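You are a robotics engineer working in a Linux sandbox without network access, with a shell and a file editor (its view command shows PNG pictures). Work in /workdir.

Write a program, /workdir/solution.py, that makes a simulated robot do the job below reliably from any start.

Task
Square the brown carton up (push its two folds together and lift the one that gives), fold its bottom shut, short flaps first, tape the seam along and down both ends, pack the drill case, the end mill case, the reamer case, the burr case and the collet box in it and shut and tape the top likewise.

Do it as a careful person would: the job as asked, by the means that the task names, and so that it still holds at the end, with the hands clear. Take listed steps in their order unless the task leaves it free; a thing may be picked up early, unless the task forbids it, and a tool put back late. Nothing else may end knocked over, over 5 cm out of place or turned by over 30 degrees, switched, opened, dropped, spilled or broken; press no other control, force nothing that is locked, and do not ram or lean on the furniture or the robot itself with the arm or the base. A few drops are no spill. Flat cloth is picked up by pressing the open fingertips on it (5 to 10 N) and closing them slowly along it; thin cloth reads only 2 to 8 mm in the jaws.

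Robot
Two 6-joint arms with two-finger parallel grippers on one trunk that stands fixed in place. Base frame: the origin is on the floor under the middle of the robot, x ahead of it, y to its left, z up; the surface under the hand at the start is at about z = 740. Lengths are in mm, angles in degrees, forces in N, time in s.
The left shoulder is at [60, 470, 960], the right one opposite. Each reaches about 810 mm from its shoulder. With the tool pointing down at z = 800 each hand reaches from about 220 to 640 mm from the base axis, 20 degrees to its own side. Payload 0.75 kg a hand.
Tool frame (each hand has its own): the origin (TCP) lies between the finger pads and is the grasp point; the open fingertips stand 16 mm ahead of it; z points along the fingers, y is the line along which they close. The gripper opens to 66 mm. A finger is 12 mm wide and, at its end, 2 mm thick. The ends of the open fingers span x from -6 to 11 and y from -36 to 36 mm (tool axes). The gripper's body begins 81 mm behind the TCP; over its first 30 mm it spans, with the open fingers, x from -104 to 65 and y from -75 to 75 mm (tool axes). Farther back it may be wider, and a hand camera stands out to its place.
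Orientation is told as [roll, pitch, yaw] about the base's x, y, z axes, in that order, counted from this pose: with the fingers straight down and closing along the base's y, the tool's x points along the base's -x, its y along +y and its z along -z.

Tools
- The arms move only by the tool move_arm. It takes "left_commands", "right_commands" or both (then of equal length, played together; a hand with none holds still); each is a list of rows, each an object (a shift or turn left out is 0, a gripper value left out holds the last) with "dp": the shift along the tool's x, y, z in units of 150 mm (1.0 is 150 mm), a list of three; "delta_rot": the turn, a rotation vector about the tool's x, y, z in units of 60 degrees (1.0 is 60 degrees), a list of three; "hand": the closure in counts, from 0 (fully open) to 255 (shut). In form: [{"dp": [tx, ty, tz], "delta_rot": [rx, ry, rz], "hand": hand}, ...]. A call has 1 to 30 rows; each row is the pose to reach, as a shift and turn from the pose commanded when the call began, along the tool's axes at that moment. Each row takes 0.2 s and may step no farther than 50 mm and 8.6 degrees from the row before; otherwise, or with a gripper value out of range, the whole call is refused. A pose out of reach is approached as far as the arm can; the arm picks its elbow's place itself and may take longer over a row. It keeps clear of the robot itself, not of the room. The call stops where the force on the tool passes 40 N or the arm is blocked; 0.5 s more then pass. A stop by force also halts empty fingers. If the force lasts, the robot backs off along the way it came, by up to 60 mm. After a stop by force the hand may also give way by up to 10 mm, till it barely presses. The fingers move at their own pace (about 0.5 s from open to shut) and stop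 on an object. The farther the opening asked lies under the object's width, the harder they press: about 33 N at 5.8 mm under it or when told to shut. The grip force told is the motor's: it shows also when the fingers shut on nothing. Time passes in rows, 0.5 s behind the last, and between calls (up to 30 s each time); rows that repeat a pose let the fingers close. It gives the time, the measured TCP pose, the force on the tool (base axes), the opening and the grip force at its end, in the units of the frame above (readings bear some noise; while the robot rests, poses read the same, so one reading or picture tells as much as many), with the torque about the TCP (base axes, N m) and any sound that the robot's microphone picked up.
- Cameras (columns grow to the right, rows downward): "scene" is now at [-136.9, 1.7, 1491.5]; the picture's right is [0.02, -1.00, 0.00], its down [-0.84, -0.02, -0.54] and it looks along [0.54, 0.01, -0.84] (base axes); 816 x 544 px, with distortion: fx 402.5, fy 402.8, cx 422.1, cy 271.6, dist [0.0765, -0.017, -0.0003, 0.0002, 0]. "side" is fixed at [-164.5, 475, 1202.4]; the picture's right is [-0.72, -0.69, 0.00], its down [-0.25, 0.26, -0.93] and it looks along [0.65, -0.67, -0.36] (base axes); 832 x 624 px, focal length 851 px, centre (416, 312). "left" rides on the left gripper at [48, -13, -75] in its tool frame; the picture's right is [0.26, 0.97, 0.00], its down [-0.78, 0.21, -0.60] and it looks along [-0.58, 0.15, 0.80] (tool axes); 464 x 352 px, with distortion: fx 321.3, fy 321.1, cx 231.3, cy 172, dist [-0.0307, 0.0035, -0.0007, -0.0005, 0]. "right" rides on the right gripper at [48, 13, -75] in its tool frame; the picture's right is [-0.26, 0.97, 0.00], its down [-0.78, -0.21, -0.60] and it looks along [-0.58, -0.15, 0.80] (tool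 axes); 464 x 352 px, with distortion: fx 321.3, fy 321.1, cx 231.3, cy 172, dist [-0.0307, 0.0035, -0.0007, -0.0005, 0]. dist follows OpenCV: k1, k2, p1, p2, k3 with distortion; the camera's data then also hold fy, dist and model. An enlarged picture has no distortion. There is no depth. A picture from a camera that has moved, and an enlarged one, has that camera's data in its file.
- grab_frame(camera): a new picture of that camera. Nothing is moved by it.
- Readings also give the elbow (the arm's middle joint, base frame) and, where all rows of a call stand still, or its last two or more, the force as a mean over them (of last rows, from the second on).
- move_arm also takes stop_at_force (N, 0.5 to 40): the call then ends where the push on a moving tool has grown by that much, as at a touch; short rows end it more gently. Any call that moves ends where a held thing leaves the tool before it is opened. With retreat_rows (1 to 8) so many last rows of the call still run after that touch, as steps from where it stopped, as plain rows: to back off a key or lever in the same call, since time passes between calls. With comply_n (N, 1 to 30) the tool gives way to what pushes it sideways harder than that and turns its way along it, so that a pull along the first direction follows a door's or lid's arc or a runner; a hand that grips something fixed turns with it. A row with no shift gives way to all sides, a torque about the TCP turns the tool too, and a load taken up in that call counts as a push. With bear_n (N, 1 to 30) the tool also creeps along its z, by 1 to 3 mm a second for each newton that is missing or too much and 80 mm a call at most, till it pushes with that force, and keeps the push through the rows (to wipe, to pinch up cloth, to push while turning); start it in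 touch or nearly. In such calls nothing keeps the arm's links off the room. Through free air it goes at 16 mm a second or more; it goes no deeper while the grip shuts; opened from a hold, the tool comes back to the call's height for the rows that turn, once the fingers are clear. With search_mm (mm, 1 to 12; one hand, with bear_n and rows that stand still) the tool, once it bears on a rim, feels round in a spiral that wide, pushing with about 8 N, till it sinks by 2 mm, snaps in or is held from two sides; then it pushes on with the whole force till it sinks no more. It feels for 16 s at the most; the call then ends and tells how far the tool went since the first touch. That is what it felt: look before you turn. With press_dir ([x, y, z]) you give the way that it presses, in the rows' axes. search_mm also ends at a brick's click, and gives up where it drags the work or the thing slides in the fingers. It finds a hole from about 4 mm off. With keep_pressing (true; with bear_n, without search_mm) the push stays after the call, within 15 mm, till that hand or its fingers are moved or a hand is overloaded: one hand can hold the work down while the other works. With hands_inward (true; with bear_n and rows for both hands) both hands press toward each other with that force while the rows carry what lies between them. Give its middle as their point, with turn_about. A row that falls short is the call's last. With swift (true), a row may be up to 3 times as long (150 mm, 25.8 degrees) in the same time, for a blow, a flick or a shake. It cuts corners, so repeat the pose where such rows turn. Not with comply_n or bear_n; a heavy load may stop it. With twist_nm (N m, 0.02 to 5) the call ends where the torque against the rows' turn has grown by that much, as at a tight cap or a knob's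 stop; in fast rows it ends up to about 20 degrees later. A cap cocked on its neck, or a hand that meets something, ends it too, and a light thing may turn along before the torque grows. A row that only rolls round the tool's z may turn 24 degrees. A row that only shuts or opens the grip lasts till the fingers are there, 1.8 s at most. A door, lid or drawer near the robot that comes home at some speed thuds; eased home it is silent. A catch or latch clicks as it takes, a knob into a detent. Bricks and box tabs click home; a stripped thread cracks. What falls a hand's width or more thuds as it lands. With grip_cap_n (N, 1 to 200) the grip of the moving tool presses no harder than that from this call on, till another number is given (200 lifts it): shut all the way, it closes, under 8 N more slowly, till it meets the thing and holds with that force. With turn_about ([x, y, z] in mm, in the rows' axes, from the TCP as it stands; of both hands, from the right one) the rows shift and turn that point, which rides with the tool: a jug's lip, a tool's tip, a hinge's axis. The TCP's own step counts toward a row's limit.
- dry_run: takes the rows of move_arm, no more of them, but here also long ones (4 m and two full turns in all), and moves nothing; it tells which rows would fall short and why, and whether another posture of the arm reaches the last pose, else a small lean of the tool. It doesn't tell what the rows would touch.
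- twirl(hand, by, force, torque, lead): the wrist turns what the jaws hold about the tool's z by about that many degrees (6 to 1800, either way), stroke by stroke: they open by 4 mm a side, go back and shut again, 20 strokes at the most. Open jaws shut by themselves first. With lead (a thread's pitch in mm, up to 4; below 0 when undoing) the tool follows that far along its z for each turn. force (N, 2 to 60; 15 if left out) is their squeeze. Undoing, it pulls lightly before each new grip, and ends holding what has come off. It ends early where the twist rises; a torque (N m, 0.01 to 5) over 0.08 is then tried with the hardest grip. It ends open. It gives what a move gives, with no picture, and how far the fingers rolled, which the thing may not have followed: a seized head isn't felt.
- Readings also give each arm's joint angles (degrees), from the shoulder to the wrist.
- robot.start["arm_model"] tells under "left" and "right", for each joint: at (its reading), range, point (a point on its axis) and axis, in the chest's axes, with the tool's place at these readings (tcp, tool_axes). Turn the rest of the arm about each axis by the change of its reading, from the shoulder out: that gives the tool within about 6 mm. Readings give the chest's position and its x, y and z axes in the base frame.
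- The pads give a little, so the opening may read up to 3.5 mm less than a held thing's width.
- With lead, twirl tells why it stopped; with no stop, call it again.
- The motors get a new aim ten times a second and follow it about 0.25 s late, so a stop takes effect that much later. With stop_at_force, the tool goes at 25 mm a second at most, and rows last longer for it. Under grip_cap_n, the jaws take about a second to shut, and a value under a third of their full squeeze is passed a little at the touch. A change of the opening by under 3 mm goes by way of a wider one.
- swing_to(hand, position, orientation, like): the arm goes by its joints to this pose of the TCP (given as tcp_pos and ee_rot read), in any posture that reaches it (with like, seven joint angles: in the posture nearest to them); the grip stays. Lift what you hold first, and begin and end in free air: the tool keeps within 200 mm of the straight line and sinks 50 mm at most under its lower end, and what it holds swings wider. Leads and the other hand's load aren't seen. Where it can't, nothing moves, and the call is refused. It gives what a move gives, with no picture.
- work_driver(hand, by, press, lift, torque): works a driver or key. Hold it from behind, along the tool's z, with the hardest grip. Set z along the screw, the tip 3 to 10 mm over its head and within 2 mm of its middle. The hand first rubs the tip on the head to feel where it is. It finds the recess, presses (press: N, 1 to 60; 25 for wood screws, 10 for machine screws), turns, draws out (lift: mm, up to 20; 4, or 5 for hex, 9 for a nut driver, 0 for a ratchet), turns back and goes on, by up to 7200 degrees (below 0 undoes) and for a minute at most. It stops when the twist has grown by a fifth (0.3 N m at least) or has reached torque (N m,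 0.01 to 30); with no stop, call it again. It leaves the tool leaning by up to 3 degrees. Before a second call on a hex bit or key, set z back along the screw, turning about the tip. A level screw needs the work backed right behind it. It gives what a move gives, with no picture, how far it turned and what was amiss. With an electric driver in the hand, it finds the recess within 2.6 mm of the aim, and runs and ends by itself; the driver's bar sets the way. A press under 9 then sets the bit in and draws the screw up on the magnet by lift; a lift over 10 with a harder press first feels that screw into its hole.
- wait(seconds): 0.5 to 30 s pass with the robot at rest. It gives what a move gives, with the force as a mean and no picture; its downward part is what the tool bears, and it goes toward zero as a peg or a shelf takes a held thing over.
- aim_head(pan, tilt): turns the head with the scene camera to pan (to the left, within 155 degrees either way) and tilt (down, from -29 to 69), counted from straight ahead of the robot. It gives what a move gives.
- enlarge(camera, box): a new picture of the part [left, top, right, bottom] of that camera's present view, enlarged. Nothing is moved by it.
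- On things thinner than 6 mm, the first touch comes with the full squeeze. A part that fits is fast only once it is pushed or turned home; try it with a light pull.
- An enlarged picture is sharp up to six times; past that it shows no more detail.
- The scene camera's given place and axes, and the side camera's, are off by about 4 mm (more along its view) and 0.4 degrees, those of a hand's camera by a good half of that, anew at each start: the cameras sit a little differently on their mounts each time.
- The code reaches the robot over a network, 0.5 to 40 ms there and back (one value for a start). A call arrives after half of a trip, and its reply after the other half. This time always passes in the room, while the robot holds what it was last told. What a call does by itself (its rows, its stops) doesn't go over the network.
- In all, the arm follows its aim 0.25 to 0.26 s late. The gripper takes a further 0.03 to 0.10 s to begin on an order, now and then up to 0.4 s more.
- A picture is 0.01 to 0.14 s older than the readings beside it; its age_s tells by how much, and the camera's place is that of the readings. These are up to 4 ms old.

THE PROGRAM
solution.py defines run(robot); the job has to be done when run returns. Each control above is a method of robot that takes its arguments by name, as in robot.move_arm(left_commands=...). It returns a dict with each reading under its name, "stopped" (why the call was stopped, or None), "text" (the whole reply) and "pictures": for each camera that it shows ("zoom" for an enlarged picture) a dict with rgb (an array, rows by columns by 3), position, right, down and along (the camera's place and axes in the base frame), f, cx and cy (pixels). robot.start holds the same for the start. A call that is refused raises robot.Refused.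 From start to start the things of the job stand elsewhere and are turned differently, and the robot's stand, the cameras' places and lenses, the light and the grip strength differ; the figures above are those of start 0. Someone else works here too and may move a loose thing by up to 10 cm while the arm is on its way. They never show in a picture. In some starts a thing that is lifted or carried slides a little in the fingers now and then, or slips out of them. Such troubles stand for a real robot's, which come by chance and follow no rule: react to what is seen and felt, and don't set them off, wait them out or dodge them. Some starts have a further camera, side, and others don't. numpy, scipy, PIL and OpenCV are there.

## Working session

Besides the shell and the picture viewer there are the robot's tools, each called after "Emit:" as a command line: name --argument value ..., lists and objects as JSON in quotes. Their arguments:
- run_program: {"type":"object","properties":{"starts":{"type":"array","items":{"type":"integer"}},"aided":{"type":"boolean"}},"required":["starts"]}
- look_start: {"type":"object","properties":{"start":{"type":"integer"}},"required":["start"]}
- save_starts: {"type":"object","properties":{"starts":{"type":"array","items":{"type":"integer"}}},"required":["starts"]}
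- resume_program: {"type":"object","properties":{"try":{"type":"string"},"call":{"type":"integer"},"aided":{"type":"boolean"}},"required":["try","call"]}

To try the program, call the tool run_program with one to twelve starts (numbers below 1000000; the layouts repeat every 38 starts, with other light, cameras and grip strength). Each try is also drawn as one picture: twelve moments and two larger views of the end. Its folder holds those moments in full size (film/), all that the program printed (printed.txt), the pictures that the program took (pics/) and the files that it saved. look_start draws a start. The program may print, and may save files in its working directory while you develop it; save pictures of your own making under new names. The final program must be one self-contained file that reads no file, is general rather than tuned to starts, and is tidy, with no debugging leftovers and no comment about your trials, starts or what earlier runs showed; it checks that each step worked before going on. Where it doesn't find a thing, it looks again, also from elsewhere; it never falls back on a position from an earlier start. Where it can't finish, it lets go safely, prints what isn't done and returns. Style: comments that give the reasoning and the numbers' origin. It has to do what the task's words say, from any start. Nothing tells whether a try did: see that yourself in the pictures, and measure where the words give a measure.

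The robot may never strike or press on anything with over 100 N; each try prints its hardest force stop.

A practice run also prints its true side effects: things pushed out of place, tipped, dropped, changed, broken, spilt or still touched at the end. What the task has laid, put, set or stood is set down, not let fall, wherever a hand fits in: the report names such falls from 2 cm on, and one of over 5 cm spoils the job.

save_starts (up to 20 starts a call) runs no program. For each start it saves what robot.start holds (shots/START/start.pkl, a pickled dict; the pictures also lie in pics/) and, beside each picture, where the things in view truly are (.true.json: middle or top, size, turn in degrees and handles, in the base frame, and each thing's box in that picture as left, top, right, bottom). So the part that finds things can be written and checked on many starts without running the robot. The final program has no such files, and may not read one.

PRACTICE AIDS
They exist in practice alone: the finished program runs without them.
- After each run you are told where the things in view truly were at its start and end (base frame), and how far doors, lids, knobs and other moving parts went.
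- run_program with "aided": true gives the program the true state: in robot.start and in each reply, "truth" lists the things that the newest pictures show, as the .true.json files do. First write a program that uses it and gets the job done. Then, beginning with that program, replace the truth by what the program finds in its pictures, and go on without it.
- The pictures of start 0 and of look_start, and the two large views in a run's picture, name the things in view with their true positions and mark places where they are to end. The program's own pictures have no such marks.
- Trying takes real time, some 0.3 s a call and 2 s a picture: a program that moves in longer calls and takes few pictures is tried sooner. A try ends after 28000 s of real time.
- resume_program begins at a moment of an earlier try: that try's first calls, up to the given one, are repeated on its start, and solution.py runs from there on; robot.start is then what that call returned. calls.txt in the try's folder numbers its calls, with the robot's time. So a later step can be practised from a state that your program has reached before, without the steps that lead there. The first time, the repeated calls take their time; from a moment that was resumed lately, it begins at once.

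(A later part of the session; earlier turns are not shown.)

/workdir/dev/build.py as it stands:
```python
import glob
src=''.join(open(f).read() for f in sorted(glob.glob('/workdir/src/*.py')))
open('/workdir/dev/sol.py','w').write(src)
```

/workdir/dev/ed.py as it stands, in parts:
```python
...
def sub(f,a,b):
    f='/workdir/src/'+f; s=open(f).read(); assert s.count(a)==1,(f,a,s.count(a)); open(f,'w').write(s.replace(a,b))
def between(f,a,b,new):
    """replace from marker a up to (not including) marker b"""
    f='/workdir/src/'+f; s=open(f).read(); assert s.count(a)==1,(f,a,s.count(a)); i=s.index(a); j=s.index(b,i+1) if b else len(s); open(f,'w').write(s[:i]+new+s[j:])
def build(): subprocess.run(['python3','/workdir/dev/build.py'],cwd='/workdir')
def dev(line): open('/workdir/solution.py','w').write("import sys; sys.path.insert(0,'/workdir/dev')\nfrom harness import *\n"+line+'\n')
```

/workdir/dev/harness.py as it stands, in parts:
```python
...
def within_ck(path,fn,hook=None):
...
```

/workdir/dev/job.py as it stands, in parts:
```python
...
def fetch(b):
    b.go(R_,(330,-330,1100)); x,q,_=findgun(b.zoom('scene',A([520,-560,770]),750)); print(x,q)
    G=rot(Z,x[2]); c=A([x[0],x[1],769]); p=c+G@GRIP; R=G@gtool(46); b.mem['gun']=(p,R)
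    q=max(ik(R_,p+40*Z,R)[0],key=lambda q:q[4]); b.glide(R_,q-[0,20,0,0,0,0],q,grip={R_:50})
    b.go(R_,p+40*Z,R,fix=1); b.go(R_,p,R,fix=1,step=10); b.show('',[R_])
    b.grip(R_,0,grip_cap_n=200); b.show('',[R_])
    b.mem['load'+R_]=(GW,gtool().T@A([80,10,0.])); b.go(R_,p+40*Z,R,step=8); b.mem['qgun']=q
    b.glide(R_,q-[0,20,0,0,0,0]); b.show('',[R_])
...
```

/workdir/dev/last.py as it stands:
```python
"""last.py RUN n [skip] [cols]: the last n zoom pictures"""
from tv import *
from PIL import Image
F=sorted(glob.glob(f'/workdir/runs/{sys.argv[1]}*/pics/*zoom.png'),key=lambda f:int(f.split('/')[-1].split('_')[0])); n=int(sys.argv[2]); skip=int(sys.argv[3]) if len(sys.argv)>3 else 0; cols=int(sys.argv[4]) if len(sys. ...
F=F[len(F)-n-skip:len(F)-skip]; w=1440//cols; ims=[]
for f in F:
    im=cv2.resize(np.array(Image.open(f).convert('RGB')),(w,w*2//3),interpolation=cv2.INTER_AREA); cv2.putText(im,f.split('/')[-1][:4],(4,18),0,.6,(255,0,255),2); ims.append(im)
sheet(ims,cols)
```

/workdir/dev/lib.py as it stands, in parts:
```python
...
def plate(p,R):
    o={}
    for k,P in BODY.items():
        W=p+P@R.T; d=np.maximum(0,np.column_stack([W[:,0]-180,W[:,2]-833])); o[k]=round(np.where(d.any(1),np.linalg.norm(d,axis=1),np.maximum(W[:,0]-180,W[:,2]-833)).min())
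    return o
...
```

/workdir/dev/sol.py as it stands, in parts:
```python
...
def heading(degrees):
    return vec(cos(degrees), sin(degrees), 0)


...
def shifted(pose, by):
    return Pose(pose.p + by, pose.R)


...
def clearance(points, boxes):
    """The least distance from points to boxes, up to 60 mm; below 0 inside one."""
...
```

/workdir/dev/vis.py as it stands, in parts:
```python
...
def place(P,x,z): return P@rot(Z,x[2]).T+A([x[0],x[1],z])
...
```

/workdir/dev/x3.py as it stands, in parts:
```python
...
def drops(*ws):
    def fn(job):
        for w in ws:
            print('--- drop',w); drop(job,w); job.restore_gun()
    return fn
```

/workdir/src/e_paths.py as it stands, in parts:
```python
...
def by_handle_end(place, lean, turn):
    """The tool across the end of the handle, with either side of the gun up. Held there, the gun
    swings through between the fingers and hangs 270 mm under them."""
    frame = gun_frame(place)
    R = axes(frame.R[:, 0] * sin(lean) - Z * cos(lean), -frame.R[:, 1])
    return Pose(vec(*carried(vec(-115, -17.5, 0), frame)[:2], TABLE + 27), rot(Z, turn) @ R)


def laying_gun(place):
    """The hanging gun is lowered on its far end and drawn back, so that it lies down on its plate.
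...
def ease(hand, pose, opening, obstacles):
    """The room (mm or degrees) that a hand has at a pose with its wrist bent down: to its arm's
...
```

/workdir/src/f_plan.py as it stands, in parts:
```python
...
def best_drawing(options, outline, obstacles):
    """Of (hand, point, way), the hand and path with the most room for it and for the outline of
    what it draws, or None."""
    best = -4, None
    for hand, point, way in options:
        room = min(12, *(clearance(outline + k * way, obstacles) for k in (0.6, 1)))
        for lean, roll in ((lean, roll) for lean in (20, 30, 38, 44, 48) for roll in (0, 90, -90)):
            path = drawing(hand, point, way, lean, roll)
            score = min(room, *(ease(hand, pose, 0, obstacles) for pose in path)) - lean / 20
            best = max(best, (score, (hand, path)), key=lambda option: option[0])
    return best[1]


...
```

```bash
cd /workdir; cat dev/harness.py dev/x3.py dev/ed.py dev/m.sh dev/l.sh; cat src/d_eyes.py
```

```text
"""dev only: logs truth, counts calls, saves checkpoints"""
import glob,sys,os,pickle,contextlib,traceback,time; sys.path.insert(0,'/workdir/dev')
import sol
from sol import *
np.set_printoptions(precision=1,suppress=True,linewidth=220)
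class Spy:
    def __init__(s,robot,n=0,start=None):
        s.r=robot; s.n=n; s.start=start or robot.start; s.Refused=robot.Refused; s.now={}; s.truth={}; s.clock=0; s.watch=None; s.pics=[]; s.q=None
    def __getattr__(s,name):
        def f(**k):
            s.n+=1; r=getattr(s.r,name)(**k); s.clock=r.get('clock',s.clock)
            if r.get('truth') and r.get('pictures'):
                t=r['truth']; s.now={x['name']:x for x in (t['things'] if isinstance(t,dict) else t)}; s.truth.update(s.now)
            if 'left_tcp_pos' in r: s.q={h:np.delete(r[h+'_joint angles'],2) for h in HANDS}
            if name=='enlarge': s.pics.append((s.n,{a:b for a,b in r['pictures']['zoom'].items() if a!='rgb'},dict(s.now),s.q))
            odd=[l for l in r['text'].split('\n') if 'heard' in l or 'reach' in l]
            if r.get('stopped') or any(set(l.replace(',','').split())-{'heard:','rip'} for l in odd): print(f'  [{s.n}] NOTE',' | '.join(odd)[:120],r.get('stopped') and r['stopped'][:100])
            if name=='move_arm' and s.watch: s.watch(r)
            return r
        return f
def angles(T):
    o={k.replace('brown carton ',''):v['now'] for k,v in T.items() if 'now' in v}; c=T.get('brown carton',{})
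    return f"T {c.get('centre')} {c.get('yaw')} {c.get('tilt')} "+' '.join(''.join(w[0] for w in k.split())+'=%g'%v for k,v in sorted(o.items()))
def boxpose(now):
    T={k.replace('brown carton','').strip():v for k,v in now.items() if k.startswith('brown')}
    th=[T[k]['now'] for k in ('left wall','right wall') if k in T]+[180-T[k]['now'] for k in ('back wall',) if k in T]
    th=th[0] if th else 90; d=vec(cos(th),0,sin(th)); e=vec(-sin(th),0,cos(th))
    W={'front':-75*d-2*Z,'back':75*d+2*Z,'left':-100*X+2*e,'right':100*X-2*e}; P=[];Q=[]
    for k,v in T.items():
        w=k.split()
        if k=='': P.append(W['front']);Q.append(v['centre'])
        elif w[-1]=='wall': P.append(W[w[0]]);Q.append(v['centre'])
        elif w[-1]=='flap': P.append(W[w[0]]+Y*(48 if w[0] in('front','back') else 45)*(1 if w[1]=='top' else -1));Q.append(v['pivot'])
    if len(P)<3: return None
    P=np.array(P,float);Q=np.array(Q,float); R=Rotation.align_vectors(Q-Q.mean(0),P-P.mean(0))[0].as_matrix()
    return Q.mean(0)-R@P.mean(0),R,th
def logged(fn):
    def run(robot):
        with open('log.txt','w',buffering=1) as f, contextlib.redirect_stdout(f):
            spy=Spy(robot)
            try: fn(spy)
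            except Exception: traceback.print_exc(file=f)
            pickle.dump(spy.pics,open('pics.pkl','wb'))
    return run
def report(spy,job,tag):
    v=job.eyes.view(vec(420,-60,800),620); b=boxpose(spy.now); print(f'== [{spy.n}] {tag} t={spy.clock:.0f} cpu={time.process_time():.0f} heard',job.motion.heard[-60:]); job.motion.heard=''
    print('   ',angles(spy.now)[2:]); 
    if b: print('    true',b[0],'yaw %.1f'%azimuth(b[1][:,0]),'up',b[1][:,1],'th',b[2],'| seen',np.array([*job.carton[:5],*job.carton.flaps]) if job.carton else job.lying if job.lying is not None else job.flat)
def save(spy,job,i):
    r=job.motion.robot; job.motion.robot=None; pickle.dump((spy.n,i,job,spy.truth),open(f'ck{i}.pkl','wb')); job.motion.robot=r
def staged(resume=None,last=99,hook=None,tries=2):
    @logged
    def run(spy):
        i=0
        if resume:
            spy.n,i,job,spy.truth=pickle.load(open(glob.glob('/workdir/runs/'+resume)[0],'rb')); job.motion.robot=spy; i+=1; [a.__dict__.setdefault('guessed',True) for a in job.motion.arms.values()]
        else: job=Job(spy)
        if hook: hook(spy,job)
        notes(spy,job,tries)
        for i,(words,*step) in list(enumerate(job.steps()))[i:last+1]:
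            if not job.attempt(words,*step): report(spy,job,'FAILED'); return
            report(spy,job,f'{i} {words}'); save(spy,job,i)
    return run
def peek(spy,job,tag='',width=450):
    c=job.carton; m=job.motion; job.eyes.view(c.rim,width); b=boxpose(spy.now); F=lambda v:vec(v@c.along,v@c.across,v[2])
    A=angles(spy.now).split(); A=[a for a in A if '=' in a and 'w=' not in a]
    print(f'[{spy.n}] {tag}',' '.join(A),'box',b and F(b[0]-c.rim+48*Z),b and '%.0f'%wrap(azimuth(b[1][:,0])-c.yaw,180),b and '%.0f'%np.degrees(np.arccos(min(1,abs(b[1][2,1])))),'lag',*[F(m.lag(h)) for h in HANDS],'F',*['%.0f'%np.linalg.norm(m.goal(h).push[:3]) for h in HANDS])
def stepwise(spy,job,when=lambda k:k.get('step',30)<=8):
    m=job.motion; follow=Motion.follow
    def f(self,paths,**k):
        if not when(k): return follow(self,paths,**k)
        for row in zip(*paths.values()): follow(self,{h:[p] for h,p in zip(paths,row)},**k); peek(spy,job)
    Motion.follow=f
def truegun(spy,job):
    g=spy.now.get('blue tape gun')
    if not g: return None
    P=job.motion.pose(RIGHT); G=P.R@job.grip.R.T; C=vec(*g['centre'])
    a=unit(G@vec(-93,-17.5,0)); d=unit(vec(*g['handles'][0])-C); return C,Rotation.from_rotvec(np.cross(a,d)).as_matrix()@G
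def gunlog(spy,job):
    roll=Job.roll
    def f(self,*way,**k):
        roll(self,*way,**k); c=self.carton; self.eyes.view(c.rim+way[-1][0]*c.along+60*Z,420); t=truegun(spy,job); F=lambda v:vec(v@c.along,v@c.across,v[2])
        A=' '.join(a for a in angles(spy.now).split() if 'f=' in a); b=boxpose(spy.now)
        print(f'[{spy.n}]',np.array(way[-1][:3],float),'read',np.array(self.roller()),'true',t and F(t[0]+t[1]@ROLLER-c.rim),'w',self.motion.opening(RIGHT),'box',b and F(b[0]-c.rim+48*Z))
    Job.roll=f

def griplog(spy,job):
    g=Motion.grip
    def f(self,jaws,**k):
        g(self,jaws,**k)
        if len(jaws)==2: peek(spy,job,'grip %s read %s'%(np.array(list(jaws.values())),[self.opening(h) for h in HANDS]))
    Motion.grip=f

class Enough(Exception): pass
def notes(spy,job,tries):
    """log sub-steps and troubles; give up after `tries` troubles in one step"""
    def wrapm(name):
        g=getattr(Job,name)
        if hasattr(g,'plain'): g=g.plain
        def f(self,*a):
            r=g(self,*a)
            if name=='lay_strip': print(f'  [{spy.n}] strip whole',r)
            elif name=='pick': print(f'  [{spy.n}] picked',a[0],a[1],tuple(np.round(a[2])),self.layout.cases[a[0]],'true',spy.truth.get(a[0],{}).get('centre'),'w',self.motion.opening(a[1]),'sunk %.1f'%self.sunk[2])
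            elif name=='start_fold': print(f'  [{spy.n}] fold gave',r,a[1])
            elif name=='look_at_grip': print(f'  [{spy.n}] grip',self.grip.p,'%.0f'%np.degrees(np.arctan2(self.grip.R[0,2],-self.grip.R[2,2])))
            else: self.eyes.view(self.carton.rim,500); print(f'  [{spy.n}] {name}',angles(spy.now)[2:])
            return r
        f.plain=g; setattr(Job,name,f)
    for n in ('fold_short_flaps','fold_long_flaps','lay_strip','pick','look_at_grip','start_fold'): wrapm(n)
    w=getattr(Job.withdraw,'plain',Job.withdraw); at=getattr(Job.attempt,'plain',Job.attempt); count=[0]
    def withdraw(self):
        report(spy,self,'TROUBLE') if self.eyes.white is not None else None
        count[0]+=1
        if count[0]>tries: raise Enough
        w(self)
    def attempt(self,words,step,*a):
        count[0]=0
        def traced(*a):
            try: step(*a)
            except Trouble:
                print('  at',' > '.join(f'{f.name}:{f.lineno}' for f in traceback.extract_tb(sys.exc_info()[2])[1:6])); raise
        try: return at(self,words,traced,*a)
        except Enough: return False
    withdraw.plain=w; attempt.plain=at; Job.withdraw=withdraw; Job.attempt=attempt
def sqlog(spy,job):
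    m=job.motion; follow=Motion.follow
    def f(self,paths,**k):
        if k.get('step',30)>10: return follow(self,paths,**k)
        for row in zip(*paths.values()):
            follow(self,{h:[p] for h,p in zip(paths,row)},**k); job.eyes.view(vec(*job.flat[:2],780),620); b=boxpose(spy.now); c=spy.now.get('brown carton',{})
            print(f'[{spy.n}] th',b and b[2],'front',c.get('centre'),c.get('yaw'),c.get('tilt'),'tips',*[tip_of(m.pose(h)) for h in HANDS],'lag',*[m.lag(h) for h in HANDS],'F',*[np.array(m.reading[h+'_ft_force']) for h in HANDS],'%.0f'%np.linalg.norm(m.goal(RIGHT).push[:3]))
    Motion.follow=f
def thlog(spy,job,limit=12):
    m=job.motion; follow=Motion.follow
    def f(self,paths,**k):
        if k.get('step',30)>limit: return follow(self,paths,**k)
        for row in zip(*paths.values()):
            follow(self,{h:[p] for h,p in zip(paths,row)},**k); job.eyes.view(vec(400,-130,820),620); b=boxpose(spy.now)
            if not b: print(f'[{spy.n}] none'); continue
            L=lambda p:(p-b[0])@b[1]
            print(f'[{spy.n}] t={spy.clock:.0f} th',b[2],'mid',b[0],'up',b[1][:,1],'tips in box',*[L(tip_of(m.pose(h))) for h in HANDS],'lag',*[m.lag(h) for h in HANDS],'%.0f'%np.linalg.norm(m.goal(RIGHT).push[:3]))
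    Motion.follow=f

def longlog(spy,job):
    g=Job.fold_long_flaps
    def f(self):
        old=Motion.follow; stepwise(spy,job,lambda k:True)
        try: g(self)
        finally: Motion.follow=old
    Job.fold_long_flaps=f
def hooks(*hs): return lambda spy,job:[h(spy,job) for h in hs]
def within(name,when=lambda k:k.get('step',30)<=8,stop=False):
    def hook(spy,job):
        g=getattr(Job,name)
        def f(self,*a):
            old=Motion.follow; stepwise(spy,job,when)
            try: g(self,*a)
            finally: Motion.follow=old
            if stop: report(spy,job,'STOP'); raise Enough
        setattr(Job,name,f)
    return hook

def before(name,tag):
    """save a checkpoint when Job.name is entered"""
    def hook(spy,job):
        g=getattr(Job,name)
        def f(self,*a):
            r=job.motion.robot; job.motion.robot=None; pickle.dump((spy.n,job,spy.truth),open(f'{tag}.pkl','wb')); job.motion.robot=r; print(f'[{spy.n}] saved {tag}')
            return g(self,*a)
        setattr(Job,name,f)
    return hook
def within_ck(path,fn,hook=None):
    @logged
    def run(spy):
        spy.n,job,spy.truth=pickle.load(open(glob.glob('/workdir/runs/'+path)[0],'rb')); job.motion.robot=spy
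        if hook: hook(spy,job)
        notes(spy,job,0)
        try: fn(job)
        except Trouble: traceback.print_exc(file=sys.stdout)
        except Enough: pass
        report(spy,job,'END')
    return run
from harness import *
def showgun(spy,job,tag='',near=(480,-400)):
    job.eyes.view(vec(*near,800),750); g=spy.now.get('blue tape gun'); print(f'[{spy.n}] {tag} gun',g and {k:v for k,v in g.items() if k not in('name','box','size')}); return g
def gunwatch(spy,job,film=True):
    job.gun=np.r_[job.gun[:3],0]; job.taped=False
    l=Job.look_at_gun
    def f(self,*a,**k):
        r=l(self,*a,**k); g=spy.now.get('blue tape gun'); print(f'[{spy.n}] seen',r,'true',g and (g['centre'],g['yaw'],g.get('tilt'))); return r
    Job.look_at_gun=f
    follow=Motion.follow
    def ff(self,paths,**k):
        if k.get('step')!=12 or not film: return follow(self,paths,**k)
        for row in zip(*paths.values()): follow(self,{h:[p] for h,p in zip(paths,row)},**k); showgun(spy,job,'tcp %s lag %s'%(self.pose(RIGHT).p,self.lag(RIGHT)),self.pose(RIGHT).p[:2])
    Motion.follow=ff
def drop(job,where):
    m=job.motion; job.fetch_gun(); b=gunning(job.carton,job.grip,*BEFORE_END)
    if where<=1:
        q=m.arms[RIGHT].q; m.glide({RIGHT:[q+where*(postures(RIGHT,b)[0][0]-q)+vec(0,-8,6,0,0,0)*(where<1)]})
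    else: job.carry_gun(b); job.roll((-130,50,280),(where-200,65,275),step=20)
    m.grip({RIGHT:50}); job.grip=None; m.arms[RIGHT].load=0.,NONE; m.call('wait',seconds=2); job.withdraw.plain(job)
def drops(*ws):
    def fn(job):
        for w in ws:
            print('--- drop',w); drop(job,w); job.restore_gun()
    return fn
import subprocess
def sub(f,a,b):
    f='/workdir/src/'+f; s=open(f).read(); assert s.count(a)==1,(f,a,s.count(a)); open(f,'w').write(s.replace(a,b))
def between(f,a,b,new):
    """replace from marker a up to (not including) marker b"""
    f='/workdir/src/'+f; s=open(f).read(); assert s.count(a)==1,(f,a,s.count(a)); i=s.index(a); j=s.index(b,i+1) if b else len(s); open(f,'w').write(s[:i]+new+s[j:])
def build(): subprocess.run(['python3','/workdir/dev/build.py'],cwd='/workdir')
def dev(line): open('/workdir/solution.py','w').write("import sys; sys.path.insert(0,'/workdir/dev')\nfrom harness import *\n"+line+'\n')
#!/bin/bash
# m.sh RUN [cols]: only what is unusual
/workdir/dev/l.sh $1 400 | sed -E 's/np\.(float|int)64//g; s/ heard .*//; s/; the commanded pose.*//; s/ \(the readings.*//' | grep -vE '^ +\[[0-9]+\] (picked|fold gave True|strip whole True|NOTE heard: snap None)' | grep -vE '^== \[[0-9]+\] (0|2|3|5|6|7|8|9|10) ' | cut -c1-${2:-190}
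#!/bin/bash
# l.sh RUN: short logs
for d in /workdir/runs/$1*; do echo "#### $(basename $d)"; cut -c1-${2:-190} $d/log.txt | awk '/^== .*(TROUBLE|FAILED)/{k=2;print;next} /^==/{k=0;printf "%s\n",$0;next} /^    /{if(k>0||ALL){print;k--};next} {print}' ALL=$3; done


# ---------------------------------------------------------------------------------------------
# Looking

# Pan and tilt of the head: the first shows the whole table, the others are for looking again.
HEAD = [(-8, 50), (12, 54), (-30, 48)]
WHOLE_TABLE = vec(450, -150, TABLE), 1500

# Postures in which the head's camera sees both open fingers against the table: the place of the
# fingertips, the heading, lean and roll of `leaning`, and which way the wrist is bent. Of many
# such, these leave the least doubt about the joints' zeros (under 2 mm at the fingertips).
SHOWINGS = {LEFT: [(290, 110, 890, -40, 80, 30, 0), (430, 40, 880, -100, 40, 180, 0),
                   (280, 140, 880, -150, 30, -30, 0), (300, 140, 930, -110, 80, 60, 0),
                   (330, 20, 980, -40, 90, 60, 0), (390, 30, 840, -120, 40, 0, 1)],
            RIGHT: [(300, -440, 860, 60, 60, 0, 0), (350, -300, 980, 10, 90, 0, 0),
                    (280, -120, 940, 90, 80, 180, 0), (430, -140, 850, 60, 60, 0, 1),
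                    (320, -370, 950, 60, 90, 120, 1), (430, -200, 850, 130, 30, -150, 1)]}

# How far the camera's place and axes (as told) and each arm's joint zeros (as measured) may be off.
DOUBT = np.r_[4, 4, 6, 0.4, 0.4, 0.4, [1, 0.5, 0.8, 2, 2, 2.5] * 2]


class Eyes:
    """The head's camera, brought into agreement with the arms, and the hands' cameras."""

    def __init__(self, motion):
        self.motion, self.mounting, self.white = motion, np.zeros(6), None
        self.head = self.whole = self.backdrop = None
        self.sizes = {hand: motion.robot.start['pictures'][hand]['rgb'].shape[1::-1] for hand in HANDS}

    def aim(self, head):
        if head != self.head:
            self.motion.call('aim_head', pan=head[0], tilt=head[1])
            self.whole = self.motion.call('grab_frame', camera='scene')['pictures']['scene']
            self.head = head

    def view(self, point, width, head=HEAD[0]):
        """A picture from the head of about `width` mm round a point."""
        self.aim(head)
        whole = View(self.whole, vec(0, 0, 255))
        size = vec(*whole.shape[::-1])
        part = size * min(1, width * whole.scale(point) / size[0])
        corner = np.clip(whole.pixels(point)[0] - part / 2, 0, size - part)
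        box = np.int32([*corner, *(corner + part)]).tolist()
        view = View(self.motion.call('enlarge', camera='scene', box=box)['pictures']['zoom'], self.white)
        self.white = view.white
        return view.remounted(self.mounting)

    def hand_view(self, hand):
        """A picture from a hand, placed where the hand truly is."""
        view = View(self.motion.call('enlarge', camera=hand, box=[0, 0, *self.sizes[hand]])['pictures']['zoom'])
        q = self.motion.joints(hand)
        true, read = (chain(hand, angles)[0] for angles in (q, q - self.motion.arms[hand].zero))
        turn = true.R @ read.R.T
        view.position, view.frame = true.p + turn @ (view.position - read.p), turn @ view.frame
        return view

    def calibrate(self):
        """Show the fingers to the head's camera, and find the camera's error and the joints'
        zeros that put them where they were seen."""
        motion, sightings, empty = self.motion, [], self.view(*WHOLE_TABLE)
        for pair in zip(*SHOWINGS.values()):
            motion.travel({hand: postures(hand, tip_at(vec(x, y, z), leaning(heading(way), lean, roll)))[0][bent]
                           for hand, (x, y, z, way, lean, roll, bent) in zip(HANDS, pair)},
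                          {LEFT: 66, RIGHT: 66})
            for hand in HANDS:
                view = self.view(tip_of(motion.pose(hand)), 300)
                sightings += [(hand, motion.joints(hand), view, side, pixel)
                              for side, pixel in find_tips(view, motion.pose(hand), empty).items()]
        motion.rest(*HANDS)

        def misses(errors):
            zeros, rows = dict(zip(HANDS, errors[6:].reshape(2, 6))), []
            for hand, q, view, side, pixel in sightings:
                end = tip_of(chain(hand, q + zeros[hand])[0], side)
                rows.append((view.remounted(errors[:6]).pixels(end)[0] - pixel) / view.scale(end))
            return np.reshape(rows, (-1, 2))

        # A fingertip is found within about 1 mm; a wrong find loses its weight round by round.
        errors, weights = np.zeros(18), np.ones(len(sightings))
        for tolerance in (8, 4, 2.5, 2.5):
            errors = least_squares(lambda x: np.r_[(misses(x).T * weights).ravel(), x / DOUBT], errors).x
            weights = 1 / (1 + np.sum(misses(errors) ** 2, axis=1) / tolerance ** 2)
        for hand, zero in zip(HANDS, errors[6:].reshape(2, 6)):
            if sum(weight > 0.5 for weight, seen in zip(weights, sightings) if seen[0] == hand) < 6:
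                raise Trouble(f'the {hand} fingers were not seen well enough to aim them')
            motion.set_zero(hand, zero)
        self.mounting = errors[:6]
        return misses(errors)

    def search(self, name, find, point, width):
        """Look near a point, then more widely and with the head turned elsewhere."""
        looks = [(point, width, HEAD[0]), (point, width + 300, HEAD[0])]
        looks += [(vec(450, y, TABLE), 800, head) for head in HEAD for y in (150, -200, -550)]
        for look in looks:
            found = find(self.view(*look))
            if found is not None:
                return found
        raise Trouble(f'the {name} was not found')

    def map_table(self, things):
        """Map the table, and note the card-coloured drawings behind it."""
        view = self.view(*WHOLE_TABLE)
        card = np.uint8(view.coloured('card') > 0.2) & ~cv2.dilate(view.outline(*things), np.ones((15, 15)))
        self.backdrop = view, cv2.dilate(card, np.ones((5, 5)))
        return TableMap(view, things)

    def card(self, view):
        """Evidence for the carton alone: none from the drawings, the tape or the orange case."""
        evidence = view.evidence('card')
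        doubtful = np.maximum(view.taken_over(*self.backdrop), ramp(view.strength, 0.5, 0.65))
        return np.float32(np.where(evidence > 0, evidence * (1 - doubtful), evidence))
```

```bash
cd /workdir/dev; python3 - <<'EOF'
from ed import *
sub('f_plan.py',"room = min(12, *(clearance(outline + k * way, obstacles) for k in (0.6, 1)))","room = min(12, clearance(outline + way, obstacles))")
build()
EOF
cat ../solution.py
```

```text
import sys; sys.path.insert(0,'/workdir/dev')
from harness import *
from x3 import *
run=within_ck('083_start47/fetch.pkl',drops(1,0.5),gunwatch)
```

Emit:
resume_program --try "083_start47" --call 577 --aided true

```text
start 47: the program ran to its end; ended at 1400 s after 119 calls; force stops 0; side effects: pk gun on the floor; picture: runs/087_start47/film.png
truly, at the start (base frame, mm): brown carton middle [379.0, -353.0, 742.0], turned -15.0 degrees; drill case middle [381.0, -153.0, 751.0], turned 15.0 degrees; brown carton inside top [369.0, -394.0, 818.0], turned -15.0 degrees; end mill case middle [363.0, -45.0, 752.0], turned -16.0 degrees; reamer case middle [576.0, -154.0, 753.0], turned -114.0 degrees; burr case middle [456.0, 132.0, 750.0], turned 120.0 degrees; collet box middle [478.0, 7.0, 764.0], turned -91.0 degrees; brown carton left wall middle [355.0, -346.0, 748.0], turned to 2.0 degrees (shut 90.0, open 0.0); brown carton left bottom flap middle [334.0, -426.0, 748.0], turned to 0.0 degrees (shut 90.0, open 0.0); brown carton front bottom flap middle [357.0, -436.0, 742.0], turned to 0.0 degrees (shut 90.0, open 0.0); brown carton left top flap middle [376.0, -267.0, 748.0], turned to 0.0 degrees (shut 90.0, open 0.0); brown carton front top flap middle [401.0, -269.0, 742.0], turned to 0.0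 degrees (shut 90.0, open 0.0); brown carton back wall middle [524.0, -391.0, 751.0], turned to 178.0 degrees (shut 90.0, open 0.0); brown carton back bottom flap middle [502.0, -474.0, 751.0], turned to 0.0 degrees (shut 90.0, open 0.0); brown carton back top flap middle [546.0, -308.0, 751.0], turned to 0.0 degrees (shut 90.0, open 0.0); brown carton right bottom flap middle [528.0, -477.0, 744.0], turned to -0.0 degrees (shut 90.0, open 0.0)
truly, at the end (base frame, mm): brown carton middle [438.0, -41.0, 790.0], turned -42.0 degrees; drill case middle [437.0, -131.0, 758.0], turned -130.0 degrees; burr case middle [375.0, -113.0, 779.0], turned 45.0 degrees; collet box middle [418.0, -61.0, 793.0], turned -132.0 degrees
truly, parts that move: brown carton left wall turns from 90 (shut) to 0 (open) degrees: 2 at the start, 2 to 88.7 on the way, 88.7 at the end; brown carton left bottom flap turns from 90 (shut) to 0 (open) degrees: 0 at the start, 0 to 89.7 on the way, 89.7 at the end; brown carton front bottom flap turns from 90 (shut) to 0 (open) degrees: 0 at the start, 0 to 0 on the way, 0 at the end; brown carton left top flap turns from 90 (shut) to 0 (open) degrees: 0 at the start, 0 to 90 on the way, 87.5 at the end; brown carton front top flap turns from 90 (shut) to 0 (open) degrees: 0 at the start, 0 to 90.3 on the way, 42.3 at the end; brown carton back wall turns from 90 (shut) to 0 (open) degrees: 178 at the start, 91.3 to 178 on the way, 91.3 at the end; brown carton back bottom flap turns from 90 (shut) to 0 (open) degrees: 0 at the start, 0 to 90 on the way, 90 at the end; brown carton back top flap turns from 90 (shut) to 0 (open) degrees: 0 at the start, 0 to 90.1 on the way, 38.7 at the end
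```

```bash
cd /workdir/dev; sed -E "s/'(centre|yaw|tilt|handles)': //g" ../runs/087_start47/log.txt | cut -c1-220
```

```text
--- drop 1
[578] seen [ 415.6 -723.4    8.8    0. ] true None
[581] seen [ 415.2 -723.1    8.6    0. ] true ([423.0, -721.0, 769.0], 9.0, 0)
  [590] NOTE heard: rip, snap, thud None
[597] seen [ 645.8 -344.3  110.6  -90. ] true ([644.0, -337.0, 789.0], 109.0, 90)
[598] seen [ 645.4 -345.5  110.4  -90. ] true ([644.0, -337.0, 789.0], 109.0, 90)
[604] seen [ 523.4 -393.4  142.4  180. ] true ([525.0, -389.0, 767.0], 143.0, 176)
[605] seen [ 523.6 -393.1  142.   180. ] true ([525.0, -389.0, 767.0], 143.0, 176)
[613] tcp [ 603.6 -477.3  807.2] lag [-0.3 -0.2  4.8] gun {[524.0, -392.0, 784.0], 144.0, 172, 'foot_top_z': [734.0, 834.0], [[588.0, -461.0, 797.0]]}
[615] tcp [ 450.9 -392.  1082.4] lag [-3.1  1.3  4.6] gun {[429.0, -351.0, 959.0], 146.0, 111, 'foot_top_z': [804.0, 1114.0], [[446.0, -384.0, 1046.0]]}
[620] tcp [ 492.6 -729.8 1013. ] lag [ 0.3  1.3 -1. ] gun {[541.0, -702.0, 890.0], 7.0, 69, 'foot_top_z': [735.0, 1044.0], [[511.0, -723.0, 977.0]]}
[622] tcp [ 399.  -744.9  981.3] lag [-4.9  0.8  0.7] gun {[476.0, -711.0, 873.0], 9.0, 52, 'foot_top_z': [733.0, 1013.0], [[422.0, -738.0, 947.0]]}
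[624] tcp [ 328.7 -754.8  934.7] lag [-3.8 -0.2 -2.7] gun {[427.0, -718.0, 849.0], 9.0, 36, 'foot_top_z': [734.0, 963.0], [[355.0, -747.0, 904.0]]}
[626] tcp [ 304.6 -761.6  868.4] lag [ 0.6  3.5 -1.4] gun {[421.0, -722.0, 814.0], 9.0, 19, 'foot_top_z': [736.0, 892.0], [[336.0, -753.0, 845.0]]}
[628] tcp [ 303.9 -761.6  797.8] lag [ 1.3  3.4 -0.8] gun {[427.0, -721.0, 777.0], 9.0, 3, 'foot_top_z': [738.0, 815.0], [[338.0, -753.0, 782.0]]}
[633] seen [ 413.8 -721.4    9.9    0. ] true ([421.0, -720.0, 769.0], 10.0, 0)
--- drop 0.5
[634] seen [ 413.6 -721.9   10.     0. ] true ([421.0, -720.0, 769.0], 10.0, 0)
[637] seen [ 413.8 -721.9    9.8    0. ] true ([421.0, -720.0, 769.0], 10.0, 0)
[652] seen [ 511.9 -619.8  164.3  180. ] true None
[653] seen [ 512.5 -619.8  164.5  180. ] true None
[661] tcp [ 619.1 -666.8  806. ] lag [-0.7 -0.5  6. ] gun {[511.0, -641.0, 785.0], 178.0, 172, 'foot_top_z': [736.0, 835.0], [[603.0, -662.0, 798.0]]}
[663] tcp [ 444.3 -614.6 1082.4] lag [-3.2 -0.3  4.6] gun {[404.0, -592.0, 964.0], 178.0, 112, 'foot_top_z': [811.0, 1117.0], [[439.0, -610.0, 1051.0]]}
[666] tcp [ 497.4 -727.  1017.6] lag [-4.5 -1.6 -5.6] gun {[490.0, -709.0, 893.0], -156.0, 96, 'foot_top_z': [736.0, 1050.0], [[502.0, -722.0, 986.0]]}
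[668] tcp [ 397.2 -742.7  982.2] lag [-3.1 -1.4 -0.2] gun {[339.0, -745.0, 876.0], -158.0, 123, 'foot_top_z': [727.0, 1024.0], [[391.0, -743.0, 955.0]]}
[670] tcp [ 326.5 -755.   931.5] lag [-1.6 -0.1  0.5] gun {[264.0, -746.0, 823.0], -169.0, 122, 'foot_top_z': [677.0, 969.0], [[316.0, -754.0, 902.0]]}
[672] tcp [ 300.7 -760.9  866.9] lag [4.4 2.7 0.1] gun {[228.0, -753.0, 766.0], -170.0, 129, 'foot_top_z': [627.0, 905.0], [[288.0, -760.0, 839.0]]}
[674] tcp [ 301.6 -761.3  800.6] lag [ 3.6  3.2 -3.6] gun {[201.0, -758.0, 737.0], -170.0, 151, 'foot_top_z': [636.0, 837.0], [[284.0, -761.0, 782.0]]}
  [676] NOTE heard: thud, thud None
Traceback (most recent call last):
  File "/workdir/dev/harness.py", line 178, in run
    try: fn(job)
         ~~^^^^^
  File "/workdir/dev/x3.py", line 24, in fn
    print('--- drop',w); drop(job,w); job.restore_gun()
                                      ~~~~~~~~~~~~~~~^^
  File "/workdir/dev/sol.py", line 2097, in restore_gun
    place = self.look_at_gun(self.gun, 900, GUN_LIES)
  File "/workdir/dev/x3.py", line 8, in f
    r=l(self,*a,**k); g=spy.now.get('blue tape gun'); print(f'[{spy.n}] seen',r,'true',g and (g['centre'],g['yaw'],g.get('tilt'))); return r
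  File "/workdir/dev/sol.py", line 1723, in look_at_gun
    return self.eyes.search('tape gun', partial(find_gun, rolls=rolls), vec(*near[:2], GUN_HEIGHT), width)
           ~~~~~~~~~~~~~~~~^^^^^^^^^^^^^^^^^^^^^^^^^^^^^^^^^^^^^^^^^^^^^^^^^^^^^^^^^^^^^^^^^^^^^^^^^^^^^^^
  File "/workdir/dev/sol.py", line 1158, in search
    raise Trouble(f'the {name} was not found')
sol.Trouble: the tape gun was not found
== [696] END t=1400 cpu=32 heard heard: rip, snap, thudheard: thud, thud
    [438.0, -41.0, 790.0] -42.0 90 
```

View /workdir/runs/087_start47/film.png

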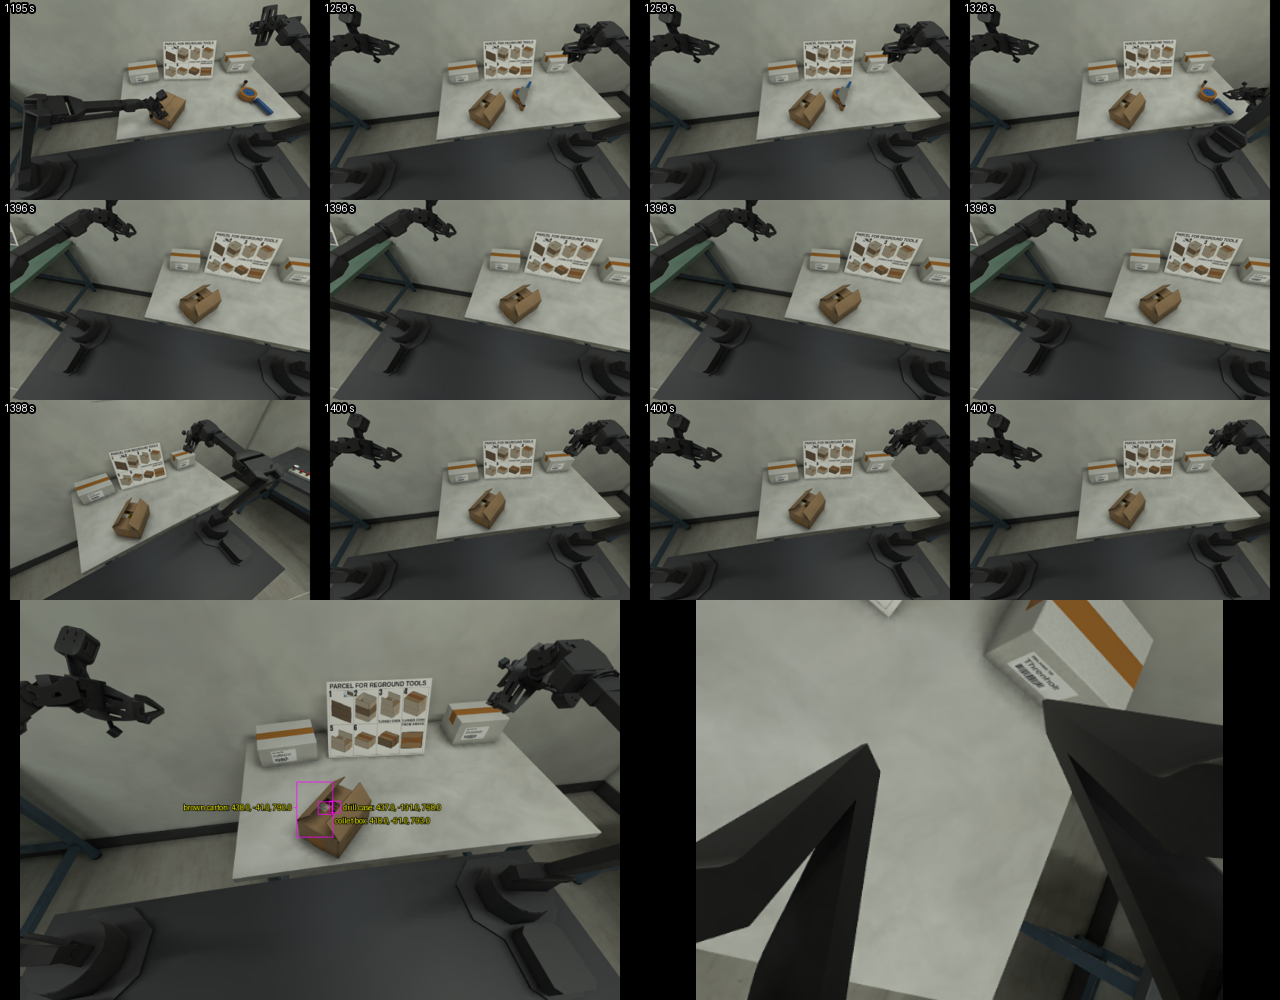

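```bash
cd /workdir/dev; python3 - <<'EOF'
from ed import *
between('e_paths.py','def laying_gun(place):','BEFORE_END =','''def laying_gun(place):
    """The hanging gun is lowered on its far end and drawn back, so that it lies down on its plate.
    The pads' friction holds it up to 22 degrees off plumb, so a swing of twice that starts it the
    right way."""
    def path(turn, last):
        way = ((60, 310, -18), (190, 300, 30), (190, 245, 30), (90, 215, 20 + last / 3), (20, 165, last),
               (0, 100, last), (0, 30, last), (0, 0, last))
        return [shifted(by_handle_end(place, lean, turn), ahead * heading(place[2] + turn) + up * Z)
                for ahead, up, lean in way]

    return max((path(turn, last) for turn in (0, 12, -12) for last in (0, -15, -30)),
               key=lambda poses: min(15, *(ease(RIGHT, pose, 50, [PLATE]) for pose in poses)))


''')
build()
EOF
cat t34.py | head -40; sed -n 1,40p t31.py
```

```text
from tv import *
job=pickle.load(open('../runs/083_start47/fetch.pkl','rb'))[1]; O=job.round_gun(); print(job.gun)
p=vec(638.7,-369.2,102.4,-90); r=toppling_gun(p,O); print(r and [tip_of(x) for x in r[1]])
for p in (vec(590,-380,102,180),vec(500,-450,40,180),vec(450,-600,-150,0),vec(450,-600,180,180),vec(550,-300,140,180)):
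    try: print(p,[x.p for x in hanging_gun(p,O)])
    except Trouble as t: print(p,t)
for pl in [(495,-606,9),(441,-526,13),(455,-519,25),(496,-439,-2),(524,-518,26),(523,-657,-7),(375,-639,7),(438,-568,-2),(385,-730,10),(419,-650,34),(456,-534,-10),(456,-534,-25),(380,-450,-20),(540,-530,-20)]:
    d=laying_gun(vec(*pl,0)); print(pl,'%d'%margin(RIGHT,d,postures(RIGHT,d[0])[0][0]),[int(ease(RIGHT,x,22,[PLATE])) for x in d],[int(postures(RIGHT,x)[0][0][4]) for x in d])
from tv import *
grip=gun_grip(53)
def pts(q):
    P=chain(RIGHT,q)[0]; return P.p+(GUN_POINTS-grip.p)@grip.R@P.R.T
for run in sorted(glob.glob('../runs/07[2-7]*/ck0.pkl')):
  job=pickle.load(open(run,'rb'))[2]
  if not hasattr(job.layout,'table'): continue
  for H in (ON_FLAPS,UPRIGHT):
    c=FOLDING._replace(height=H,flaps=(90,)*4); qb=postures(RIGHT,gunning(c,grip,*BEFORE_END))[0][0]
    qa=postures(RIGHT,shifted(on_gun(job.gun),110*Z))[0][0]
    B=job.layout.table.behind(); obs=[Box(vec(0,0,TABLE),np.eye(3),vec(2000,2000,25)),PLATE]+B+carton_boxes(c)
    t=time.time(); r=gun_route(qa,qb,grip,obs); t=time.time()-t
    G=[pts(a+k*(b-a)) for a,b in zip([qa]+r,r) for k in (0,.5)]
    print(run[8:19],job.gun.round(),'low',[int(g[:,2].min()-740) for g in G],'behind',int(min(clearance(g,B) for g in G)),'all',int(min(clearance(g,obs) for g in G)),'%.1fs'%t)
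```

```bash
cd /workdir/dev; sed -i '3,6d' t34.py; python3 t34.py
```

```text
[ 416.1 -722.9    9. ]
(495, -606, 9) 9 [18, 53, 60, 60, 60, 60, 60, 55] [116, 65, 56, 58, 67, 54, 42, 37]
(441, -526, 13) 16 [32, 49, 55, 60, 51, 55, 50, 37] [109, 59, 49, 54, 63, 49, 35, 28]
(455, -519, 25) 16 [33, 60, 60, 60, 60, 60, 55, 44] [109, 63, 54, 58, 64, 51, 37, 32]
(496, -439, -2) 7 [17, 21, 24, 28, 22, 24, 24, 24] [114, 59, 49, 53, 65, 51, 37, 32]
(524, -518, 26) 8 [16, 45, 60, 60, 60, 60, 60, 59] [117, 69, 59, 61, 68, 56, 44, 39]
(523, -657, -7) 2 [-97, 35, 52, 60, 54, 57, 57, 57] [123, 69, 58, 59, 69, 57, 45, 41]
(375, -639, 7) 19 [39, 60, 60, 60, 60, 60, 49, 34] [106, 63, 53, 59, 63, 49, 34, 28]
(438, -568, -2) 10 [21, 27, 32, 36, 29, 32, 32, 32] [110, 58, 47, 52, 63, 49, 34, 28]
(385, -730, 10) 18 [36, 60, 60, 60, 60, 60, 60, 52] [107, 71, 62, 65, 66, 54, 42, 37]
(419, -650, 34) 22 [45, 60, 60, 60, 60, 60, 60, 57] [103, 76, 67, 69, 67, 55, 43, 38]
(456, -534, -10) 5 [11, 15, 19, 22, 16, 18, 18, 18] [111, 57, 47, 52, 63, 49, 34, 28]
(456, -534, -25) 8 [18, 23, 27, 31, 25, 27, 27, 27] [111, 57, 47, 52, 63, 49, 34, 28]
(380, -450, -20) 15 [32, 43, 49, 58, 48, 53, 38, 21] [107, 57, 47, 55, 64, 48, 29, 20]
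(540, -530, -20) 6 [13, 36, 41, 47, 39, 42, 42, 42] [119, 64, 54, 56, 67, 54, 42, 37]
```

```bash
cd /workdir/dev; python3 - <<'EOF'
from ed import *
dev("from x3 import *\nrun=within_ck('083_start47/fetch.pkl',drops(0.5,0.3,0.75),gunwatch)")
EOF
```

```text
(no output)
```

Emit:
resume_program --try "083_start47" --call 577 --aided true

```text
start 47: the program ran to its end; ended at 1242 s after 36 calls; force stops 0; side effects: none; picture: runs/088_start47/film.png
truly, at the start (base frame, mm): brown carton middle [379.0, -353.0, 742.0], turned -15.0 degrees; drill case middle [381.0, -153.0, 751.0], turned 15.0 degrees; brown carton inside top [369.0, -394.0, 818.0], turned -15.0 degrees; end mill case middle [363.0, -45.0, 752.0], turned -16.0 degrees; reamer case middle [576.0, -154.0, 753.0], turned -114.0 degrees; burr case middle [456.0, 132.0, 750.0], turned 120.0 degrees; collet box middle [478.0, 7.0, 764.0], turned -91.0 degrees; brown carton left wall middle [355.0, -346.0, 748.0], turned to 2.0 degrees (shut 90.0, open 0.0); brown carton left bottom flap middle [334.0, -426.0, 748.0], turned to 0.0 degrees (shut 90.0, open 0.0); brown carton front bottom flap middle [357.0, -436.0, 742.0], turned to 0.0 degrees (shut 90.0, open 0.0); brown carton left top flap middle [376.0, -267.0, 748.0], turned to 0.0 degrees (shut 90.0, open 0.0); brown carton front top flap middle [401.0, -269.0, 742.0], turned to 0.0 degrees (shut 90.0, open 0.0); brown carton back wall middle [524.0, -391.0, 751.0], turned to 178.0 degrees (shut 90.0, open 0.0); brown carton back bottom flap middle [502.0, -474.0, 751.0], turned to 0.0 degrees (shut 90.0, open 0.0); brown carton back top flap middle [546.0, -308.0, 751.0], turned to 0.0 degrees (shut 90.0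, open 0.0); brown carton right bottom flap middle [528.0, -477.0, 744.0], turned to -0.0 degrees (shut 90.0, open 0.0)
truly, at the end (base frame, mm): brown carton middle [438.0, -41.0, 790.0], turned -42.0 degrees; drill case middle [437.0, -131.0, 758.0], turned -130.0 degrees; burr case middle [376.0, -113.0, 779.0], turned 45.0 degrees; collet box middle [418.0, -61.0, 793.0], turned -132.0 degrees; brown carton back top flap middle [354.0, -139.0, 868.0], turned to 38.7 degrees (shut 90.0, open 0.0); blue tape gun middle [632.0, -551.0, 789.0], turned 136.0 degrees; brown carton right top flap middle [435.0, -142.0, 835.0], turned to 88.0 degrees (shut 90.0, open 0.0)
truly, parts that move: brown carton left wall turns from 90 (shut) to 0 (open) degrees: 2 at the start, 2 to 88.7 on the way, 88.7 at the end; brown carton left bottom flap turns from 90 (shut) to 0 (open) degrees: 0 at the start, 0 to 89.7 on the way, 89.7 at the end; brown carton front bottom flap turns from 90 (shut) to 0 (open) degrees: 0 at the start, 0 to 0 on the way, 0 at the end; brown carton left top flap turns from 90 (shut) to 0 (open) degrees: 0 at the start, 0 to 90 on the way, 87.5 at the end; brown carton front top flap turns from 90 (shut) to 0 (open) degrees: 0 at the start, 0 to 90.3 on the way, 42.3 at the end; brown carton back wall turns from 90 (shut) to 0 (open) degrees: 178 at the start, 91.3 to 178 on the way, 91.3 at the end; brown carton back bottom flap turns from 90 (shut) to 0 (open) degrees: 0 at the start, 0 to 90 on the way, 90 at the end; brown carton back top flap turns from 90 (shut) to 0 (open) degrees: 0 at the start, 0 to 90.1 on the way, 38.7 at the end
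```

```bash
cd /workdir/dev; sed -E "s/'(centre|yaw|tilt|handles)': //g" ../runs/088_start47/log.txt | cut -c1-220; python3 last.py 088 2
```

```text
--- drop 0.5
[578] seen [ 415.1 -723.2    8.8    0. ] true None
[581] seen [ 415.1 -723.2    8.7    0. ] true ([423.0, -721.0, 769.0], 9.0, 0)
Traceback (most recent call last):
  File "/workdir/dev/harness.py", line 178, in run
    try: fn(job)
         ~~^^^^^
  File "/workdir/dev/x3.py", line 24, in fn
    print('--- drop',w); drop(job,w); job.restore_gun()
                                      ~~~~~~~~~~~~~~~^^
  File "/workdir/dev/sol.py", line 2102, in restore_gun
    place = self.look_at_gun(self.gun, 900, GUN_LIES)
  File "/workdir/dev/x3.py", line 8, in f
    r=l(self,*a,**k); g=spy.now.get('blue tape gun'); print(f'[{spy.n}] seen',r,'true',g and (g['centre'],g['yaw'],g.get('tilt'))); return r
  File "/workdir/dev/sol.py", line 1728, in look_at_gun
    return self.eyes.search('tape gun', partial(find_gun, rolls=rolls), vec(*near[:2], GUN_HEIGHT), width)
           ~~~~~~~~~~~~~~~~^^^^^^^^^^^^^^^^^^^^^^^^^^^^^^^^^^^^^^^^^^^^^^^^^^^^^^^^^^^^^^^^^^^^^^^^^^^^^^^
  File "/workdir/dev/sol.py", line 1158, in search
    raise Trouble(f'the {name} was not found')
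sol.Trouble: the tape gun was not found
== [613] END t=1242 cpu=8 heard 
    [438.0, -41.0, 790.0] -42.0 90 btf=38.7 rtf=88
    true [387.5 -99.  790.1] yaw -41.3 up [ 0. -0.  1.] th 90 | seen [ 387.4 -100.8  137.4    0.5  838.    90.    90.    90.    90. ]
```

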